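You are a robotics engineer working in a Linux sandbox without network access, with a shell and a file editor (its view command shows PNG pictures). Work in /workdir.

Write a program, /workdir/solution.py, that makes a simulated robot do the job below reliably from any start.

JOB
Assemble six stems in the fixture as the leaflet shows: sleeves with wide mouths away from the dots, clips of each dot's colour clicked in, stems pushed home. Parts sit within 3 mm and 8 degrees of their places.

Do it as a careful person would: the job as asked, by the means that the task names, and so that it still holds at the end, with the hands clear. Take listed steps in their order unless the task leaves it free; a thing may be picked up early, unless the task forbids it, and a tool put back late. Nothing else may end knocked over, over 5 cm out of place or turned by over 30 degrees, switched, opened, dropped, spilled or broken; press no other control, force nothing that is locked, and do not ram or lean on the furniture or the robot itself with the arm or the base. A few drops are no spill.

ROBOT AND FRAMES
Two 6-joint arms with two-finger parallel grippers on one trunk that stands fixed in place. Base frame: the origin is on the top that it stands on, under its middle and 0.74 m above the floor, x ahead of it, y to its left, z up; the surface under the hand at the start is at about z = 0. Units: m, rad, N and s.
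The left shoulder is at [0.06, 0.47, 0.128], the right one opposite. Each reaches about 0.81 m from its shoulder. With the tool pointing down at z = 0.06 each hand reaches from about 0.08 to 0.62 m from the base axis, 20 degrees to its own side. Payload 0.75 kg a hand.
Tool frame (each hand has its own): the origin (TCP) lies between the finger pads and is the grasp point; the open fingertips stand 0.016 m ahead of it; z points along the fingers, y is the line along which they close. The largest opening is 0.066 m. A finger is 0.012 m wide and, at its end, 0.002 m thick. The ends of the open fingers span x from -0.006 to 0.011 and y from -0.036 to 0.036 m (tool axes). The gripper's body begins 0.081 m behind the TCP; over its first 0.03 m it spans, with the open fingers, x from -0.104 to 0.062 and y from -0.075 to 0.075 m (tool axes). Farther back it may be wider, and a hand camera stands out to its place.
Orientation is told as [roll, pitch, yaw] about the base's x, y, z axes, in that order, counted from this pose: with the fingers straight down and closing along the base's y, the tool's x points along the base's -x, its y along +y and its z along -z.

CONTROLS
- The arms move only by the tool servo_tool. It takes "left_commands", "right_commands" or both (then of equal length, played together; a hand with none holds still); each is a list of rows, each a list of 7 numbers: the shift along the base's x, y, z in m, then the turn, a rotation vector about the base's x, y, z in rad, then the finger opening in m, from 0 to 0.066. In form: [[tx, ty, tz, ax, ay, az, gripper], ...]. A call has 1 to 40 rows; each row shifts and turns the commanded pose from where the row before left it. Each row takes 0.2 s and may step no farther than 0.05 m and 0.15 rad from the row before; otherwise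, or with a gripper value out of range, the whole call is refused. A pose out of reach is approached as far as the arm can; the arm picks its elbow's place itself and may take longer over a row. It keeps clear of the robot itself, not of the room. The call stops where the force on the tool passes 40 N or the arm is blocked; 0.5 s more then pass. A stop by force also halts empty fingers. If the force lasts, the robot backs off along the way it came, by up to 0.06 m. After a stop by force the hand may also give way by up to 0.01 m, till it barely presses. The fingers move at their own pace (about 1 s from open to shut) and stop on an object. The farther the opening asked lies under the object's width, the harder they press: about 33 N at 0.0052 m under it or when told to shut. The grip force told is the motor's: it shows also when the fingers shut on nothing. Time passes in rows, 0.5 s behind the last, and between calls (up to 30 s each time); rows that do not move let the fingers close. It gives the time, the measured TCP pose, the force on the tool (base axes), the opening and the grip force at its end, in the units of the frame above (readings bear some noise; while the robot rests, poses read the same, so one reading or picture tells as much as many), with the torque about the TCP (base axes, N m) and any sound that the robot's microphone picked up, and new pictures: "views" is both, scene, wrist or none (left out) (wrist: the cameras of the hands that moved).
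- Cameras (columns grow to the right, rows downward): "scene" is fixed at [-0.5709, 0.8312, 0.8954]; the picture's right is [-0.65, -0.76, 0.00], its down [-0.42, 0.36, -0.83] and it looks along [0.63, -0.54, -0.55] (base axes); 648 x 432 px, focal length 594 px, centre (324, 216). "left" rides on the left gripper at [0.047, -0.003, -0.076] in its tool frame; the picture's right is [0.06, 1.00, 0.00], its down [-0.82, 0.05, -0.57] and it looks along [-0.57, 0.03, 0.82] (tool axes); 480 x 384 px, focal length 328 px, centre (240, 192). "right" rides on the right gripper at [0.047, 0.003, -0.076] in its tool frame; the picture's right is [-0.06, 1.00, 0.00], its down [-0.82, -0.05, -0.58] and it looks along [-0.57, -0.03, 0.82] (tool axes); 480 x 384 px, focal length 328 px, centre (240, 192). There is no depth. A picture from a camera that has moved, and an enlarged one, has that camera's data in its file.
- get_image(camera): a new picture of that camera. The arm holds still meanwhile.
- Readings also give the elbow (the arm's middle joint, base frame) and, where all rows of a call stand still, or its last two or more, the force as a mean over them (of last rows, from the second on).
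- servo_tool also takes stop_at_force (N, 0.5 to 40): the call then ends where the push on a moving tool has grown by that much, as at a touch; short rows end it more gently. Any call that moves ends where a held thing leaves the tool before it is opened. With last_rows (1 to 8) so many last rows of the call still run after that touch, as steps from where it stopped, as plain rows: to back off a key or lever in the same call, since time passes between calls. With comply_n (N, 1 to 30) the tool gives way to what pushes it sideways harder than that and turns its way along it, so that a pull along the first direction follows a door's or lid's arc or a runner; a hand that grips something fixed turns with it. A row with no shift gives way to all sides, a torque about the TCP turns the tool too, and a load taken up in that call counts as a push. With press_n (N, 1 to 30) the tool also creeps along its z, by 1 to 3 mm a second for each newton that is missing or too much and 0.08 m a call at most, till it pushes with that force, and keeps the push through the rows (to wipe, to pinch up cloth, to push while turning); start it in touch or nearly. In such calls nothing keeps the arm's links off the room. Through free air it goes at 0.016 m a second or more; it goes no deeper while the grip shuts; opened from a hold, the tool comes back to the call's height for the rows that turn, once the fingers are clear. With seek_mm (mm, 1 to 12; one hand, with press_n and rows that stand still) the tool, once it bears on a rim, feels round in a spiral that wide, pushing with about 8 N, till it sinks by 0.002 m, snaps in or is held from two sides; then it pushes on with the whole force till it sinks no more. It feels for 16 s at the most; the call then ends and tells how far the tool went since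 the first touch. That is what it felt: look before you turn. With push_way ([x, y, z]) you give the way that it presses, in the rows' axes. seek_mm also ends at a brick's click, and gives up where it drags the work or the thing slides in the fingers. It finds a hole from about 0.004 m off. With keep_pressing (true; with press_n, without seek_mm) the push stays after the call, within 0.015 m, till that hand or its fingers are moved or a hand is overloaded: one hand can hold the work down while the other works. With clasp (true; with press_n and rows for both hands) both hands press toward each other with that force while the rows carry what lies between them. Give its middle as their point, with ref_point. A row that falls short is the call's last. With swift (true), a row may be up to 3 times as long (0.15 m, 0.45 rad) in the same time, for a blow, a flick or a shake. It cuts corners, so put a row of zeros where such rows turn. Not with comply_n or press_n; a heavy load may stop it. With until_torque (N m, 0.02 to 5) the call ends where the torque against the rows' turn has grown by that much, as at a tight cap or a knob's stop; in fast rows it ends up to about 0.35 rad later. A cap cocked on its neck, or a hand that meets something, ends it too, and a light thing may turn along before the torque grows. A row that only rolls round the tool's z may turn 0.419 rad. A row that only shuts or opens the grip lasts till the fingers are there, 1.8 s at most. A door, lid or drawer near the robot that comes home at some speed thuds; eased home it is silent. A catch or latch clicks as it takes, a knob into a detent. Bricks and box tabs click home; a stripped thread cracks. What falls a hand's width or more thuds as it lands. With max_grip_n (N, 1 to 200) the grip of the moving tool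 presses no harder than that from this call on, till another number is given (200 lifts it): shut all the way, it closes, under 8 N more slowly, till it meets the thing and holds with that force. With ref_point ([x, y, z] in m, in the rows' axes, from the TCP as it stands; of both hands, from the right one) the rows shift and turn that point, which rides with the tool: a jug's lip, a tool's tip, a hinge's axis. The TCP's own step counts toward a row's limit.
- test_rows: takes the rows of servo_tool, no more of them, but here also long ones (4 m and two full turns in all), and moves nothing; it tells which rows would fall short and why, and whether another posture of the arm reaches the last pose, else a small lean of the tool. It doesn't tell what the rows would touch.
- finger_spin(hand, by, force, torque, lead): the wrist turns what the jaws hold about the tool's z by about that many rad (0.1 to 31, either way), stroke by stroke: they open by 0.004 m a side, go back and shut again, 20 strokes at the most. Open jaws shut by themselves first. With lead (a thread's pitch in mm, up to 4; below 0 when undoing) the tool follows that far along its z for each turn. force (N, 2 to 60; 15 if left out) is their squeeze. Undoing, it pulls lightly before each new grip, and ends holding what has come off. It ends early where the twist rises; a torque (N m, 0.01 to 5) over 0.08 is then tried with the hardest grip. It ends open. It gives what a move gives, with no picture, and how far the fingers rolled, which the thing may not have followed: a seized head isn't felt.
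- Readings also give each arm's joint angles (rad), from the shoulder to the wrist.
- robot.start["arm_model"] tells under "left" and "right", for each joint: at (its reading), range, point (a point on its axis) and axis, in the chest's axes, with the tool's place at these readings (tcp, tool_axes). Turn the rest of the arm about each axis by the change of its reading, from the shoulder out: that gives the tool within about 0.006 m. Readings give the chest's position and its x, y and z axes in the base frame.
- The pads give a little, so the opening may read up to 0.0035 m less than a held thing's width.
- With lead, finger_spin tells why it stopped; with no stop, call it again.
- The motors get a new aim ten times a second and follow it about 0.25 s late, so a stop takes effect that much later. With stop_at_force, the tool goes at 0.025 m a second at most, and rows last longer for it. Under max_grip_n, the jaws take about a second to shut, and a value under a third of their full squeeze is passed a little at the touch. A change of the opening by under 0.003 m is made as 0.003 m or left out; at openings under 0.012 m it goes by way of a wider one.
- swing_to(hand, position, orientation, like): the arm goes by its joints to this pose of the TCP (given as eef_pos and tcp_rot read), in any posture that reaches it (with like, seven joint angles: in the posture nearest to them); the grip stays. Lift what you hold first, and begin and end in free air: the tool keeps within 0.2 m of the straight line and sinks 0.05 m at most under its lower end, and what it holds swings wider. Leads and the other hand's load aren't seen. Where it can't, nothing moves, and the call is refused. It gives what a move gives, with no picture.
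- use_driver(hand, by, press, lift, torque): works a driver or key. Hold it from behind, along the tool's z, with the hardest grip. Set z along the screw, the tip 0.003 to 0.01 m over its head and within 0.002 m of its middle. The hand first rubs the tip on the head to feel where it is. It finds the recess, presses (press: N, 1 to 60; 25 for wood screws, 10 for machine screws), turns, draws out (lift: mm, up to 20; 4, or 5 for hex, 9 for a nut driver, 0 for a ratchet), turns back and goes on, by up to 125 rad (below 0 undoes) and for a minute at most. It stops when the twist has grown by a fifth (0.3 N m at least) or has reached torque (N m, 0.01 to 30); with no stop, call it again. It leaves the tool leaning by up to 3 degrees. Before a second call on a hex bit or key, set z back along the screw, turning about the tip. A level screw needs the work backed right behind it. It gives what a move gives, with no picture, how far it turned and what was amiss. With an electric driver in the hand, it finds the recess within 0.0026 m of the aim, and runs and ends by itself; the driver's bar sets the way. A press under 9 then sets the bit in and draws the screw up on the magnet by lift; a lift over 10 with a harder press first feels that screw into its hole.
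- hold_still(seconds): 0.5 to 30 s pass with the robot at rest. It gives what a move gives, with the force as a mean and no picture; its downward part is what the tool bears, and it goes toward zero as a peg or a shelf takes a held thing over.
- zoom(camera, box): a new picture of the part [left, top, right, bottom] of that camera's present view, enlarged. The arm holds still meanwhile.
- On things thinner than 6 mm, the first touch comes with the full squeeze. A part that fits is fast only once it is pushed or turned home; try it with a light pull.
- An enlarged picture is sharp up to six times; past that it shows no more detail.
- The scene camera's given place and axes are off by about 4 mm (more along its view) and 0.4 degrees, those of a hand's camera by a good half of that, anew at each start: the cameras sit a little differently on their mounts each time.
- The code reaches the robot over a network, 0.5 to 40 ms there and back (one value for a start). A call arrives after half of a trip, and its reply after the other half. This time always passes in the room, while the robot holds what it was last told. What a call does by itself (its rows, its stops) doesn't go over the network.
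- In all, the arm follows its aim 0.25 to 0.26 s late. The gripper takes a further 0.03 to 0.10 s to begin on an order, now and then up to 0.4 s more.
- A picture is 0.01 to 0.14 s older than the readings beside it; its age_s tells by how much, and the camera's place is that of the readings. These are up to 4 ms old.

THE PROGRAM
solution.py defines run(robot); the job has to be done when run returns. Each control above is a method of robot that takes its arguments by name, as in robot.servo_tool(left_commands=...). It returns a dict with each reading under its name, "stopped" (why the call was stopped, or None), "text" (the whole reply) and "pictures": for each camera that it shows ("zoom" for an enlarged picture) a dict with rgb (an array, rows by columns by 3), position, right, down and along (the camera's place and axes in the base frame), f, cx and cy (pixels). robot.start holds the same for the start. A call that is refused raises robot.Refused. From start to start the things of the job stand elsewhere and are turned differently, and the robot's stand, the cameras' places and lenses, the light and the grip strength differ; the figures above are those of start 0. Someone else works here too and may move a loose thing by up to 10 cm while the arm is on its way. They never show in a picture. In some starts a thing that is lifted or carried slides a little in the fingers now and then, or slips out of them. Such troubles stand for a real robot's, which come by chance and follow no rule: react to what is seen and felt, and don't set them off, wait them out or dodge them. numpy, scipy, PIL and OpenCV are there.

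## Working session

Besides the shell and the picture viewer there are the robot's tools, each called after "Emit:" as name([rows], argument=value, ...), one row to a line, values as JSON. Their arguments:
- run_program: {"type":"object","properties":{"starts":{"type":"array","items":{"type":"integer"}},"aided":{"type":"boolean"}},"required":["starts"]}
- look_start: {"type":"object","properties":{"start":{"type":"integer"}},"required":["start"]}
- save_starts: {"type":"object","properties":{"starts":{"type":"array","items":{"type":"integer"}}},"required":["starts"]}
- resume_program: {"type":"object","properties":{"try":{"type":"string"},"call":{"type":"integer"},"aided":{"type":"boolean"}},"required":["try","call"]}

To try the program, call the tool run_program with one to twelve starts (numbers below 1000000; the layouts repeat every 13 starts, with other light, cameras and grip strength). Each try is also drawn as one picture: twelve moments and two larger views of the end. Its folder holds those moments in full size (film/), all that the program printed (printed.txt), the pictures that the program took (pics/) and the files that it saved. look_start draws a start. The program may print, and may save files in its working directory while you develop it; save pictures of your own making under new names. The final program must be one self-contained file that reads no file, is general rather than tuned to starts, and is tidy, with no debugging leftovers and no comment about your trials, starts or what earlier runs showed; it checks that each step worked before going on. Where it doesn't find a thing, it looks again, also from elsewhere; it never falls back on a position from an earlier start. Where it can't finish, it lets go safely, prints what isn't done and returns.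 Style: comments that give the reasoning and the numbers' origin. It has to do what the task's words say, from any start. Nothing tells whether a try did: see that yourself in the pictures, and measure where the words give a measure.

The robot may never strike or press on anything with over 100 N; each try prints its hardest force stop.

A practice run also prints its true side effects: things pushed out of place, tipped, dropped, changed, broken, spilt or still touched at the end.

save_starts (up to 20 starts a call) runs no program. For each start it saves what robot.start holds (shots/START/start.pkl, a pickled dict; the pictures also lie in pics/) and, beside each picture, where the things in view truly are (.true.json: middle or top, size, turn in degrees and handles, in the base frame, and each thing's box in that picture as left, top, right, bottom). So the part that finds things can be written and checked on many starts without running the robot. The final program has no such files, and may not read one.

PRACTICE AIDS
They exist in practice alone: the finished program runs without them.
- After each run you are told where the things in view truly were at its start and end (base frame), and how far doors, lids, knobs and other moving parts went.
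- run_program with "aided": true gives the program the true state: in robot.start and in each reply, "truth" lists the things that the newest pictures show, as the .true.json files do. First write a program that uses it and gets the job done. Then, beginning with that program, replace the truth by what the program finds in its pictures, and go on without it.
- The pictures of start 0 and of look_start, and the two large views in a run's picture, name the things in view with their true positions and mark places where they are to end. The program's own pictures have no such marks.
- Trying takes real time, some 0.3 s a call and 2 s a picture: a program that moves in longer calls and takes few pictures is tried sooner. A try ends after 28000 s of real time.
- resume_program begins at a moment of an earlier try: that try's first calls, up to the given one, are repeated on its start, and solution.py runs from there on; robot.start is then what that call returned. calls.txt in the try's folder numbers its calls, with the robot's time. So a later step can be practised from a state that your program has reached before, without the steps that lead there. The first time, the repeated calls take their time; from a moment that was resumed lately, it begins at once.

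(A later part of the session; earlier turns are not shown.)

Emit:
run_program(starts=[400,401,402,403,404,405,406,407,408,409,410,411])

```text
start 400: the program ran to its end; ended at 1195 s after 784 calls; force stops 0; side effects: none; picture: runs/085_start400/film.png
truly, at the start (base frame, m): large grey sleeve middle [0.437, -0.165, 0.013], turned 161.0 degrees; thick orange stem middle [0.165, 0.209, 0.006], turned -171.0 degrees; large grey sleeve middle [0.443, -0.481, 0.013], turned 164.0 degrees; thick orange stem middle [0.18, 0.32, 0.006], turned -170.0 degrees; large grey sleeve middle [0.578, -0.33, 0.013], turned 145.0 degrees; thick orange stem middle [0.352, 0.216, 0.006], turned -88.0 degrees; large grey sleeve middle [0.332, -0.372, 0.013], turned -22.0 degrees; thick orange stem middle [0.61, 0.337, 0.006], turned -61.0 degrees; large grey sleeve middle [0.378, -0.253, 0.013], turned -3.0 degrees; thick orange stem middle [0.425, 0.277, 0.006], turned -79.0 degrees; large grey sleeve middle [0.259, -0.463, 0.013], turned -7.0 degrees; thick orange stem middle [0.491, 0.271, 0.006], turned -87.0 degrees; red clip middle [0.155, -0.206, 0.02], turned -80.0 degrees; blue clip middle [0.168, -0.281, 0.02], turned -80.0 degrees; red clip middle [0.162, -0.244, 0.02], turned -80.0 degrees; clip board middle [0.171, -0.3, 0.008], turned -80.0 degrees
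truly, at the end (base frame, m): large grey sleeve middle [0.244, 0.001, 0.043], turned -90.0 degrees; thick orange stem middle [0.485, -0.031, 0.04], turned -90.0 degrees; large grey sleeve middle [0.294, 0.001, 0.043], turned -90.0 degrees; thick orange stem middle [0.244, -0.031, 0.04], turned -90.0 degrees; large grey sleeve middle [0.485, 0.001, 0.043], turned -90.0 degrees; thick orange stem middle [0.438, -0.031, 0.04], turned -90.0 degrees; large grey sleeve middle [0.438, 0.001, 0.043], turned -90.0 degrees; thick orange stem middle [0.389, -0.031, 0.04], turned -90.0 degrees; large grey sleeve middle [0.389, 0.001, 0.043], turned -90.0 degrees; thick orange stem middle [0.294, -0.031, 0.04], turned -90.0 degrees; large grey sleeve middle [0.341, 0.001, 0.043], turned -90.0 degrees; thick orange stem middle [0.341, -0.031, 0.04], turned -90.0 degrees; red clip middle [0.485, -0.002, 0.055], turned -89.0 degrees; blue clip middle [0.294, -0.002, 0.055], turned -91.0 degrees; green clip middle [0.438, -0.002, 0.055], turned -92.0 degrees; blue clip middle [0.389, -0.002, 0.055], turned -88.0 degrees
All six stems are assembled.

start 401: the program ran to its end; ended at 1292 s after 860 calls; force stops 0; side effects: none; picture: runs/085_start401/film.png
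truly, at the start (base frame, m): large grey sleeve middle [0.286, -0.317, 0.013], turned -89.0 degrees; thick orange stem middle [0.12, 0.106, 0.006], turned -109.0 degrees; large grey sleeve middle [0.424, -0.494, 0.013], turned 14.0 degrees; thick orange stem middle [0.139, 0.348, 0.006], turned -1.0 degrees; large grey sleeve middle [0.314, -0.17, 0.013], turned 106.0 degrees; thick orange stem middle [0.298, 0.337, 0.006], turned -89.0 degrees; large grey sleeve middle [0.412, -0.265, 0.013], turned -111.0 degrees; thick orange stem middle [0.376, 0.203, 0.006], turned -83.0 degrees; large grey sleeve middle [0.112, -0.124, 0.013], turned -170.0 degrees; thick orange stem middle [0.489, 0.347, 0.006], turned -96.0 degrees; large grey sleeve middle [0.538, -0.356, 0.013], turned -140.0 degrees; thick orange stem middle [0.439, 0.307, 0.006], turned -91.0 degrees; clip board middle [0.202, -0.318, 0.008], turned -89.0 degrees; cordless inspection lamp middle [0.051, 0.739, 0.238], turned -145.0 degrees
truly, at the end (base frame, m): large grey sleeve middle [0.291, 0.001, 0.043], turned -90.0 degrees; thick orange stem middle [0.194, -0.031, 0.04], turned -90.0 degrees; large grey sleeve middle [0.244, 0.001, 0.043], turned -90.0 degrees; thick orange stem middle [0.435, -0.031, 0.04], turned -90.0 degrees; large grey sleeve middle [0.388, 0.001, 0.043], turned -90.0 degrees; thick orange stem middle [0.244, -0.031, 0.04], turned -90.0 degrees; large grey sleeve middle [0.435, 0.001, 0.043], turned -90.0 degrees; thick orange stem middle [0.291, -0.031, 0.04], turned -90.0 degrees; large grey sleeve middle [0.195, 0.001, 0.043], turned -90.0 degrees; thick orange stem middle [0.387, -0.032, 0.04], turned -90.0 degrees; large grey sleeve middle [0.34, 0.001, 0.043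], turned -90.0 degrees; thick orange stem middle [0.34, -0.031, 0.04], turned -90.0 degrees; red clip middle [0.435, -0.002, 0.055], turned -93.0 degrees; blue clip middle [0.244, -0.002, 0.055], turned -91.0 degrees; red clip middle [0.195, -0.002, 0.055], turned -90.0 degrees; clip board middle [0.202, -0.318, 0.008], turned -89.0 degrees
Bay 3: the clip has not clicked in.
All six stems are assembled.

start 402: the program ran to its end; ended at 1137 s after 661 calls; force stops 0; side effects: sb clip5 is still touched; picture: runs/085_start402/film.png
truly, at the start (base frame, m): large grey sleeve middle [0.16, 0.09, 0.013], turned 22.0 degrees; thick orange stem middle [0.232, 0.296, 0.006], turned -92.0 degrees; large grey sleeve middle [0.21, -0.442, 0.013], turned -69.0 degrees; thick orange stem middle [0.286, 0.333, 0.006], turned -87.0 degrees; large grey sleeve middle [0.442, -0.167, 0.013], turned 39.0 degrees; thick orange stem middle [0.131, 0.272, 0.006], turned -109.0 degrees; large grey sleeve middle [0.382, -0.389, 0.013], turned 80.0 degrees; thick orange stem middle [0.342, 0.347, 0.006], turned -94.0 degrees; large grey sleeve middle [0.515, -0.35, 0.013], turned 2.0 degrees; thick orange stem middle [0.419, 0.236, 0.006], turned -90.0 degrees; large grey sleeve middle [0.479, -0.439, 0.013], turned -148.0 degrees; thick orange stem middle [0.55, 0.423, 0.006], turned -7.0 degrees; clip board middle [0.146, -0.231, 0.008], turned -73.0 degrees; cordless inspection lamp middle [0.101, 0.739, 0.238], turned -145.0 degrees
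truly, at the end (base frame, m): large grey sleeve middle [0.245, 0.001, 0.043], turned -90.0 degrees; thick orange stem middle [0.244, -0.031, 0.04], turned -90.0 degrees; large grey sleeve middle [0.484, 0.002, 0.043], turned -90.0 degrees; thick orange stem middle [0.286, 0.333, 0.006], turned -87.0 degrees; large grey sleeve middle [0.293, 0.002, 0.043], turned -90.0 degrees; thick orange stem middle [0.131, 0.272, 0.006], turned -109.0 degrees; large grey sleeve middle [0.437, 0.002, 0.043], turned -90.0 degrees; thick orange stem middle [0.342, 0.347, 0.006], turned -94.0 degrees; large grey sleeve middle [0.388, 0.002, 0.043], turned -90.0 degrees; thick orange stem middle [0.419, 0.236, 0.006], turned -90.0 degrees; large grey sleeve middle [0.342, 0.002, 0.043], turned -90.0 degrees; thick orange stem middle [0.55, 0.423, 0.006], turned -7.0 degrees; red clip middle [0.245, -0.002, 0.055], turned -91.0 degrees; blue clip middle [0.388, -0.001, 0.055], turned -90.0 degrees; green clip middle [0.437, -0.001, 0.055], turned -93.0 degrees; green clip middle [0.342, -0.001, 0.055], turned -90.0 degrees
Bay 6: the clip has not clicked in.
Bay 6: the fingers did not close on the red clip.
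Bay 6: the clip has not clicked in.
Bay 6: the left arm can't reach.
Bay 6: the left arm can't reach.
Bay 6: the clip has not clicked in.
Bay 6: there is no room to put the red clip down.
Bay 6: there is no room to put the red clip down.
Bay 6: there is no room to put the red clip down.
Bay 6: there is no room to put the red clip down.
Bay 6: there is no room to put the red clip down.
Bay 6: there is no room to put the red clip down.
Giving up: bay 6 can't be finished.
Not done: bay 1 (last check), bay 2 (stem, last check), bay 3 (stem, last check), bay 4 (stem, last check), bay 5 (stem, last check), bay 6 (clip, stem, last check).

start 403: the program ran to its end; ended at 1214 s after 815 calls; force stops 0; side effects: none; picture: runs/085_start403/film.png
truly, at the start (base frame, m): large grey sleeve middle [0.15, -0.043, 0.013], turned -97.0 degrees; thick orange stem middle [0.12, 0.244, 0.006], turned -117.0 degrees; large grey sleeve middle [0.324, -0.347, 0.013], turned 94.0 degrees; thick orange stem middle [0.29, 0.396, 0.006], turned -93.0 degrees; large grey sleeve middle [0.423, -0.181, 0.013], turned 158.0 degrees; thick orange stem middle [0.339, 0.298, 0.006], turned -86.0 degrees; large grey sleeve middle [0.09, -0.271, 0.013], turned 151.0 degrees; thick orange stem middle [0.388, 0.274, 0.006], turned -94.0 degrees; large grey sleeve middle [0.515, -0.309, 0.013], turned -99.0 degrees; thick orange stem middle [0.432, 0.308, 0.006], turned -90.0 degrees; large grey sleeve middle [0.434, -0.407, 0.013], turned -80.0 degrees; thick orange stem middle [0.557, 0.338, 0.006], turned 38.0 degrees; clip board middle [0.25, -0.259, 0.008], turned -93.0 degrees; cordless inspection lamp middle [0.101, 0.739, 0.238], turned -145.0 degrees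; cordless inspection lamp switch middle [0.104, 0.654, 0.032], slid to -0.0 (shut 0.0, open 0.002)
truly, at the end (base frame, m): large grey sleeve middle [0.246, 0.001, 0.043], turned -90.0 degrees; thick orange stem middle [0.437, -0.032, 0.04], turned -90.0 degrees; large grey sleeve middle [0.437, 0.001, 0.043], turned -90.0 degrees; thick orange stem middle [0.39, -0.031, 0.04], turned -90.0 degrees; large grey sleeve middle [0.293, 0.001, 0.043], turned -90.0 degrees; thick orange stem middle [0.245, -0.031, 0.04], turned -90.0 degrees; large grey sleeve middle [0.485, 0.001, 0.043], turned -90.0 degrees; thick orange stem middle [0.485, -0.031, 0.04], turned -90.0 degrees; large grey sleeve middle [0.341, 0.001, 0.043], turned -90.0 degrees; thick orange stem middle [0.34, -0.031, 0.04], turned -90.0 degrees; large grey sleeve middle [0.39, 0.001, 0.043], turned -90.0 degrees; thick orange stem middle [0.293, -0.031, 0.04], turned -90.0 degrees; red clip middle [0.245, -0.002, 0.055], turned -90.0 degrees; blue clip middle [0.293, -0.002, 0.055], turned -89.0 degrees; red clip middle [0.485, -0.002, 0.055], turned -92.0 degrees; clip board middle [0.25, -0.259, 0.008], turned -93.0 degrees
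truly, parts that move: cordless inspection lamp switch slides from 0 (shut) to 2 (open) mm: -0 at the start, -0 to -0 on the way, -0 at the end
All six stems are assembled.

start 404: the program ran to its end; ended at 1218 s after 818 calls; force stops 0; side effects: none; picture: runs/085_start404/film.png
truly, at the start (base frame, m): large grey sleeve middle [0.074, -0.227, 0.013], turned -80.0 degrees; thick orange stem middle [0.154, 0.187, 0.006], turned 85.0 degrees; large grey sleeve middle [0.488, -0.247, 0.013], turned 178.0 degrees; thick orange stem middle [0.256, 0.203, 0.006], turned -73.0 degrees; large grey sleeve middle [0.308, -0.311, 0.013], turned 91.0 degrees; thick orange stem middle [0.324, 0.309, 0.006], turned -88.0 degrees; large grey sleeve middle [0.451, -0.364, 0.013], turned -81.0 degrees; thick orange stem middle [0.372, 0.349, 0.006], turned -86.0 degrees; large grey sleeve middle [0.455, -0.14, 0.013], turned -10.0 degrees; thick orange stem middle [0.42, 0.225, 0.006], turned -92.0 degrees; large grey sleeve middle [0.246, -0.498, 0.013], turned -120.0 degrees; thick orange stem middle [0.598, 0.341, 0.006], turned -114.0 degrees; red clip middle [0.242, -0.184, 0.02], turned -92.0 degrees; blue clip middle [0.239, -0.26, 0.02], turned -92.0 degrees; green clip middle [0.236, -0.336, 0.02], turned -92.0 degrees; blue clip middle [0.237, -0.298, 0.02], turned -92.0 degrees
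truly, at the end (base frame, m): large grey sleeve middle [0.485, 0.001, 0.043], turned -90.0 degrees; thick orange stem middle [0.246, -0.031, 0.04], turned -90.0 degrees; large grey sleeve middle [0.342, 0.001, 0.043], turned -90.0 degrees; thick orange stem middle [0.292, -0.031, 0.04], turned -90.0 degrees; large grey sleeve middle [0.437, 0.001, 0.043], turned -90.0 degrees; thick orange stem middle [0.437, -0.031, 0.04], turned -89.0 degrees; large grey sleeve middle [0.389, 0.001, 0.043], turned -90.0 degrees; thick orange stem middle [0.389, -0.031, 0.04], turned -90.0 degrees; large grey sleeve middle [0.245, 0.001, 0.043], turned -90.0 degrees; thick orange stem middle [0.341, -0.031, 0.04], turned -90.0 degrees; large grey sleeve middle [0.293, 0.001, 0.043], turned -90.0 degrees; thick orange stem middle [0.485, -0.032, 0.04], turned -90.0 degrees; red clip middle [0.245, -0.002, 0.055], turned -90.0 degrees; blue clip middle [0.389, -0.002, 0.055], turned -90.0 degrees; green clip middle [0.342, -0.002, 0.055], turned -90.0 degrees; blue clip middle [0.293, -0.002, 0.055], turned -91.0 degrees
All six stems are assembled.

start 405: the program ran to its end; ended at 1286 s after 846 calls; force stops 0; side effects: none; picture: runs/085_start405/film.png
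truly, at the start (base frame, m): large grey sleeve middle [0.073, -0.16, 0.013], turned 55.0 degrees; thick orange stem middle [0.043, 0.183, 0.006], turned -173.0 degrees; large grey sleeve middle [0.438, -0.38, 0.013], turned 99.0 degrees; thick orange stem middle [0.231, 0.299, 0.006], turned -88.0 degrees; large grey sleeve middle [0.361, -0.236, 0.013], turned 166.0 degrees; thick orange stem middle [0.272, 0.311, 0.006], turned -92.0 degrees; large grey sleeve middle [0.269, -0.23, 0.013], turned -86.0 degrees; thick orange stem middle [0.335, 0.272, 0.006], turned -91.0 degrees; large grey sleeve middle [0.3, -0.131, 0.013], turned 11.0 degrees; thick orange stem middle [0.174, 0.379, 0.006], turned -92.0 degrees; large grey sleeve middle [0.307, -0.378, 0.013], turned 96.0 degrees; thick orange stem middle [0.519, 0.357, 0.006], turned 52.0 degrees; clip board middle [0.207, -0.294, 0.008], turned -91.0 degrees; cordless inspection lamp middle [0.051, 0.739, 0.238], turned -145.0 degrees
truly, at the end (base frame, m): large grey sleeve middle [0.243, 0.001, 0.043], turned -90.0 degrees; thick orange stem middle [0.195, -0.031, 0.04], turned -90.0 degrees; large grey sleeve middle [0.339, 0.001, 0.043], turned -90.0 degrees; thick orange stem middle [0.435, -0.032, 0.04], turned -90.0 degrees; large grey sleeve middle [0.435, 0.001, 0.043], turned -90.0 degrees; thick orange stem middle [0.243, -0.031, 0.04], turned -90.0 degrees; large grey sleeve middle [0.387, 0.001, 0.043], turned -90.0 degrees; thick orange stem middle [0.34, -0.031, 0.04], turned -90.0 degrees; large grey sleeve middle [0.195, 0.001, 0.043], turned -90.0 degrees; thick orange stem middle [0.386, -0.031, 0.04], turned -90.0 degrees; large grey sleeve middle [0.292, 0.001, 0.043], turned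 -90.0 degrees; thick orange stem middle [0.291, -0.031, 0.04], turned -90.0 degrees; red clip middle [0.195, -0.002, 0.055], turned -90.0 degrees; blue clip middle [0.243, -0.002, 0.055], turned -91.0 degrees; red clip middle [0.435, -0.002, 0.055], turned -89.0 degrees; clip board middle [0.206, -0.294, 0.008], turned -91.0 degrees
All six stems are assembled.

start 406: the program ran to its end; ended at 1416 s after 935 calls; force stops 0; side effects: none; picture: runs/085_start406/film.png
truly, at the start (base frame, m): large grey sleeve middle [0.507, -0.415, 0.013], turned -106.0 degrees; thick orange stem middle [0.267, 0.216, 0.006], turned -79.0 degrees; large grey sleeve middle [0.285, -0.46, 0.013], turned 99.0 degrees; thick orange stem middle [0.106, 0.294, 0.006], turned -112.0 degrees; large grey sleeve middle [0.368, -0.251, 0.013], turned -110.0 degrees; thick orange stem middle [0.325, 0.276, 0.006], turned -88.0 degrees; large grey sleeve middle [0.409, -0.4, 0.013], turned -53.0 degrees; thick orange stem middle [0.38, 0.224, 0.006], turned -85.0 degrees; large grey sleeve middle [0.638, -0.296, 0.013], turned -16.0 degrees; thick orange stem middle [0.447, 0.331, 0.006], turned -94.0 degrees; large grey sleeve middle [0.444, -0.265, 0.013], turned -91.0 degrees; thick orange stem middle [0.64, 0.337, 0.006], turned -54.0 degrees; clip board middle [0.147, -0.288, 0.008], turned -70.0 degrees; cordless inspection lamp middle [0.101, 0.739, 0.238], turned -145.0 degrees
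truly, at the end (base frame, m): large grey sleeve middle [0.341, 0.001, 0.043], turned -90.0 degrees; thick orange stem middle [0.245, -0.031, 0.04], turned -90.0 degrees; large grey sleeve middle [0.245, 0.001, 0.043], turned -90.0 degrees; thick orange stem middle [0.485, -0.032, 0.04], turned -90.0 degrees; large grey sleeve middle [0.438, 0.001, 0.043], turned -90.0 degrees; thick orange stem middle [0.438, -0.031, 0.04], turned -90.0 degrees; large grey sleeve middle [0.294, 0.001, 0.043], turned -90.0 degrees; thick orange stem middle [0.293, -0.031, 0.04], turned -90.0 degrees; large grey sleeve middle [0.485, 0.001, 0.043], turned -90.0 degrees; thick orange stem middle [0.34, -0.031, 0.04], turned -90.0 degrees; large grey sleeve middle [0.39, 0.001, 0.043], turned -90.0 degrees; thick orange stem middle [0.39, -0.032, 0.04], turned -90.0 degrees; red clip middle [0.245, -0.002, 0.055], turned -89.0 degrees; blue clip middle [0.294, -0.002, 0.055], turned -90.0 degrees; red clip middle [0.485, -0.002, 0.055], turned -90.0 degrees; clip board middle [0.147, -0.288, 0.008], turned -70.0 degrees
All six stems are assembled.

start 407: the program ran to its end; ended at 1231 s after 810 calls; force stops 0; side effects: none; picture: runs/085_start407/film.png
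truly, at the start (base frame, m): large grey sleeve middle [0.272, -0.191, 0.013], turned -84.0 degrees; thick orange stem middle [0.206, 0.293, 0.006], turned -91.0 degrees; large grey sleeve middle [0.0, -0.272, 0.013], turned 98.0 degrees; thick orange stem middle [0.245, 0.305, 0.006], turned -90.0 degrees; large grey sleeve middle [0.494, -0.407, 0.013], turned 162.0 degrees; thick orange stem middle [0.097, 0.195, 0.006], turned 130.0 degrees; large grey sleeve middle [0.405, -0.497, 0.013], turned -14.0 degrees; thick orange stem middle [0.312, 0.252, 0.006], turned -93.0 degrees; large grey sleeve middle [0.389, -0.231, 0.013], turned -32.0 degrees; thick orange stem middle [0.374, 0.32, 0.006], turned -95.0 degrees; large grey sleeve middle [0.294, -0.335, 0.013], turned 179.0 degrees; thick orange stem middle [0.483, 0.374, 0.006], turned 114.0 degrees; red clip middle [0.183, -0.178, 0.02], turned -93.0 degrees; red clip middle [0.181, -0.216, 0.02], turned -93.0 degrees; clip board middle [0.178, -0.272, 0.008], turned -93.0 degrees
truly, at the end (base frame, m): large grey sleeve middle [0.388, 0.001, 0.043], turned -90.0 degrees; thick orange stem middle [0.435, -0.031, 0.04], turned -90.0 degrees; large grey sleeve middle [0.435, 0.001, 0.043], turned -90.0 degrees; thick orange stem middle [0.195, -0.031, 0.04], turned -90.0 degrees; large grey sleeve middle [0.292, 0.001, 0.043], turned -90.0 degrees; thick orange stem middle [0.243, -0.031, 0.04], turned -90.0 degrees; large grey sleeve middle [0.243, 0.001, 0.043], turned -90.0 degrees; thick orange stem middle [0.387, -0.031, 0.04], turned -90.0 degrees; large grey sleeve middle [0.339, 0.001, 0.043], turned -90.0 degrees; thick orange stem middle [0.339, -0.031, 0.04], turned -90.0 degrees; large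 grey sleeve middle [0.195, 0.001, 0.043], turned -90.0 degrees; thick orange stem middle [0.292, -0.031, 0.04], turned -90.0 degrees; red clip middle [0.435, -0.002, 0.055], turned -91.0 degrees; blue clip middle [0.339, -0.002, 0.055], turned -91.0 degrees; green clip middle [0.388, -0.002, 0.055], turned -91.0 degrees; blue clip middle [0.243, -0.002, 0.055], turned -91.0 degrees
Bay 3: the sleeve has turned in the fingers.
All six stems are assembled.

start 408: the program ran to its end; ended at 1308 s after 878 calls; force stops 0; side effects: none; picture: runs/085_start408/film.png
truly, at the start (base frame, m): large grey sleeve middle [0.366, -0.23, 0.013], turned -104.0 degrees; thick orange stem middle [0.153, 0.221, 0.006], turned -61.0 degrees; large grey sleeve middle [0.311, -0.489, 0.013], turned 24.0 degrees; thick orange stem middle [0.271, 0.249, 0.006], turned -100.0 degrees; large grey sleeve middle [0.263, -0.361, 0.013], turned 73.0 degrees; thick orange stem middle [0.551, 0.349, 0.006], turned 43.0 degrees; large grey sleeve middle [0.333, -0.357, 0.013], turned -93.0 degrees; thick orange stem middle [0.335, 0.223, 0.006], turned -96.0 degrees; large grey sleeve middle [0.458, -0.407, 0.013], turned 95.0 degrees; thick orange stem middle [0.391, 0.304, 0.006], turned -87.0 degrees; large grey sleeve middle [0.497, -0.279, 0.013], turned 176.0 degrees; thick orange stem middle [0.43, 0.306, 0.006], turned -90.0 degrees; red clip middle [0.187, -0.164, 0.02], turned -100.0 degrees; blue clip middle [0.173, -0.239, 0.02], turned -100.0 degrees; green clip middle [0.16, -0.314, 0.02], turned -100.0 degrees; blue clip middle [0.167, -0.276, 0.02], turned -100.0 degrees
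truly, at the end (base frame, m): large grey sleeve middle [0.435, 0.001, 0.043], turned -90.0 degrees; thick orange stem middle [0.435, -0.031, 0.04], turned -90.0 degrees; large grey sleeve middle [0.292, 0.001, 0.043], turned -90.0 degrees; thick orange stem middle [0.195, -0.031, 0.04], turned -90.0 degrees; large grey sleeve middle [0.243, 0.001, 0.043], turned -90.0 degrees; thick orange stem middle [0.243, -0.031, 0.04], turned -90.0 degrees; large grey sleeve middle [0.34, 0.001, 0.043], turned -90.0 degrees; thick orange stem middle [0.388, -0.032, 0.04], turned -90.0 degrees; large grey sleeve middle [0.387, 0.001, 0.043], turned -90.0 degrees; thick orange stem middle [0.339, -0.031, 0.04], turned -90.0 degrees; large grey sleeve middle [0.195, 0.001, 0.043], turned -90.0 degrees; thick orange stem middle [0.291, -0.031, 0.04], turned -90.0 degrees; red clip middle [0.195, -0.002, 0.055], turned -92.0 degrees; blue clip middle [0.34, -0.002, 0.055], turned -91.0 degrees; green clip middle [0.387, -0.002, 0.055], turned -91.0 degrees; blue clip middle [0.243, -0.002, 0.055], turned -89.0 degrees
Bay 6: the sleeve does not sit in its cradle.
Bay 6: the sleeve does not sit in its cradle.
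All six stems are assembled.

start 409: the program ran to its end; ended at 1483 s after 977 calls; force stops 0; side effects: none; picture: runs/085_start409/film.png
truly, at the start (base frame, m): large grey sleeve middle [0.097, -0.259, 0.013], turned -104.0 degrees; thick orange stem middle [0.121, 0.318, 0.006], turned -147.0 degrees; large grey sleeve middle [0.241, -0.484, 0.013], turned 41.0 degrees; thick orange stem middle [0.143, 0.177, 0.006], turned 8.0 degrees; large grey sleeve middle [0.084, -0.012, 0.013], turned -95.0 degrees; thick orange stem middle [0.29, 0.297, 0.006], turned -91.0 degrees; large grey sleeve middle [0.327, -0.377, 0.013], turned 5.0 degrees; thick orange stem middle [0.34, 0.246, 0.006], turned -83.0 degrees; large grey sleeve middle [0.6, -0.349, 0.013], turned 52.0 degrees; thick orange stem middle [0.385, 0.297, 0.006], turned -89.0 degrees; large grey sleeve middle [0.419, -0.268, 0.013], turned 85.0 degrees; thick orange stem middle [0.453, 0.243, 0.006], turned -90.0 degrees; clip board middle [0.215, -0.249, 0.008], turned -88.0 degrees
truly, at the end (base frame, m): large grey sleeve middle [0.435, 0.001, 0.043], turned -90.0 degrees; thick orange stem middle [0.434, -0.031, 0.04], turned -90.0 degrees; large grey sleeve middle [0.292, 0.001, 0.043], turned -90.0 degrees; thick orange stem middle [0.388, -0.031, 0.04], turned -90.0 degrees; large grey sleeve middle [0.195, 0.001, 0.043], turned -90.0 degrees; thick orange stem middle [0.195, -0.031, 0.04], turned -90.0 degrees; large grey sleeve middle [0.388, 0.001, 0.043], turned -90.0 degrees; thick orange stem middle [0.292, -0.031, 0.04], turned -90.0 degrees; large grey sleeve middle [0.244, 0.001, 0.043], turned -90.0 degrees; thick orange stem middle [0.339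, -0.031, 0.04], turned -90.0 degrees; large grey sleeve middle [0.339, 0.001, 0.043], turned -90.0 degrees; thick orange stem middle [0.244, -0.031, 0.04], turned -90.0 degrees; red clip middle [0.195, -0.002, 0.055], turned -90.0 degrees; blue clip middle [0.244, -0.002, 0.055], turned -89.0 degrees; red clip middle [0.435, -0.002, 0.055], turned -92.0 degrees; clip board middle [0.215, -0.249, 0.008], turned -88.0 degrees
Bay 1: the sleeve has slipped out.
Bay 1: the sleeve does not sit in its cradle.
Bay 6: the sleeve does not sit in its cradle.
Bay 2: the clip has not clicked in.
Bay 2: the fingers did not close on the blue clip.
Bay 4: the stem is stuck.
All six stems are assembled.

start 410: the program ran to its end; ended at 1279 s after 892 calls; force stops 0; side effects: none; picture: runs/085_start410/film.png
truly, at the start (base frame, m): large grey sleeve middle [0.34, -0.191, 0.013], turned -87.0 degrees; thick orange stem middle [0.214, 0.333, 0.006], turned -96.0 degrees; large grey sleeve middle [0.303, -0.414, 0.013], turned 54.0 degrees; thick orange stem middle [0.147, 0.191, 0.006], turned -98.0 degrees; large grey sleeve middle [0.426, -0.428, 0.013], turned 1.0 degrees; thick orange stem middle [0.292, 0.357, 0.006], turned -86.0 degrees; large grey sleeve middle [-0.004, -0.236, 0.013], turned 74.0 degrees; thick orange stem middle [0.34, 0.399, 0.006], turned -94.0 degrees; large grey sleeve middle [0.432, -0.166, 0.013], turned -64.0 degrees; thick orange stem middle [0.385, 0.297, 0.006], turned -89.0 degrees; large grey sleeve middle [0.473, -0.281, 0.013], turned -168.0 degrees; thick orange stem middle [0.489, 0.413, 0.006], turned -91.0 degrees; leaflet middle [0.584, 0.002, 0.133], turned -90.0 degrees; clip board middle [0.2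, -0.3, 0.008], turned -96.0 degrees
truly, at the end (base frame, m): large grey sleeve middle [0.388, 0.001, 0.043], turned -90.0 degrees; thick orange stem middle [0.436, -0.032, 0.04], turned -90.0 degrees; large grey sleeve middle [0.292, 0.001, 0.043], turned -90.0 degrees; thick orange stem middle [0.194, -0.031, 0.04], turned -90.0 degrees; large grey sleeve middle [0.243, 0.001, 0.043], turned -90.0 degrees; thick orange stem middle [0.388, -0.032, 0.04], turned -90.0 degrees; large grey sleeve middle [0.436, 0.001, 0.043], turned -90.0 degrees; thick orange stem middle [0.292, -0.031, 0.04], turned -90.0 degrees; large grey sleeve middle [0.195, 0.001, 0.043], turned -90.0 degrees; thick orange stem middle [0.34, -0.031, 0.04], turned -90.0 degrees; large grey sleeve middle [0.34, 0.001, 0.043], turned -90.0 degrees; thick orange stem middle [0.244, -0.031, 0.04], turned -90.0 degrees; red clip middle [0.436, -0.002, 0.055], turned -88.0 degrees; blue clip middle [0.243, -0.002, 0.055], turned -89.0 degrees; red clip middle [0.195, -0.002, 0.055], turned -90.0 degrees; clip board middle [0.2, -0.3, 0.008], turned -96.0 degrees
truly, parts that move: cordless inspection lamp switch slides from 0 (shut) to 2 (open) mm: -0 at the start, -0 to -0 on the way, -0 at the end
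Bay 1: the clip has not clicked in.
Bay 5: the sleeve does not sit in its cradle.
Bay 6: the sleeve has slipped out.
Bay 2: the stem has slipped out.
Bay 3: the left arm did not get there.
All six stems are assembled.

start 411: the program ran to its end; ended at 1237 s after 807 calls; force stops 0; side effects: none; picture: runs/085_start411/film.png
truly, at the start (base frame, m): large grey sleeve middle [0.124, -0.053, 0.013], turned -92.0 degrees; thick orange stem middle [0.063, 0.258, 0.006], turned 161.0 degrees; large grey sleeve middle [0.513, -0.408, 0.013], turned 169.0 degrees; thick orange stem middle [0.483, 0.341, 0.006], turned 94.0 degrees; large grey sleeve middle [0.233, -0.137, 0.013], turned 1.0 degrees; thick orange stem middle [0.258, 0.307, 0.006], turned 86.0 degrees; large grey sleeve middle [0.412, -0.297, 0.013], turned -10.0 degrees; thick orange stem middle [0.352, 0.381, 0.006], turned -80.0 degrees; large grey sleeve middle [0.365, -0.173, 0.013], turned 132.0 degrees; thick orange stem middle [0.242, 0.121, 0.006], turned -167.0 degrees; large grey sleeve middle [-0.014, -0.213, 0.013], turned -111.0 degrees; thick orange stem middle [0.421, 0.288, 0.006], turned -90.0 degrees; red clip middle [0.206, -0.198, 0.02], turned -87.0 degrees; blue clip middle [0.21, -0.274, 0.02], turned -87.0 degrees; green clip middle [0.214, -0.35, 0.02], turned -87.0 degrees; blue clip middle [0.212, -0.312, 0.02], turned -87.0 degrees
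truly, at the end (base frame, m): large grey sleeve middle [0.243, 0.001, 0.043], turned -90.0 degrees; thick orange stem middle [0.291, -0.031, 0.04], turned -90.0 degrees; large grey sleeve middle [0.34, 0.001, 0.043], turned -90.0 degrees; thick orange stem middle [0.242, -0.031, 0.04], turned -90.0 degrees; large grey sleeve middle [0.195, 0.001, 0.043], turned -90.0 degrees; thick orange stem middle [0.435, -0.032, 0.04], turned -90.0 degrees; large grey sleeve middle [0.291, 0.001, 0.043], turned -90.0 degrees; thick orange stem middle [0.34, -0.031, 0.04], turned -90.0 degrees; large grey sleeve middle [0.387, 0.001, 0.043], turned -90.0 degrees; thick orange stem middle [0.195, -0.031, 0.04], turned -90.0 degrees; large grey sleeve middle [0.435, 0.001, 0.043], turned -90.0 degrees; thick orange stem middle [0.388, -0.031, 0.04], turned -90.0 degrees; red clip middle [0.195, -0.002, 0.055], turned -90.0 degrees; blue clip middle [0.34, -0.002, 0.055], turned -90.0 degrees; green clip middle [0.291, -0.002, 0.055], turned -90.0 degrees; blue clip middle [0.243, -0.002, 0.055], turned -90.0 degrees
Bay 3: the right arm did not get there.
All six stems are assembled.
```

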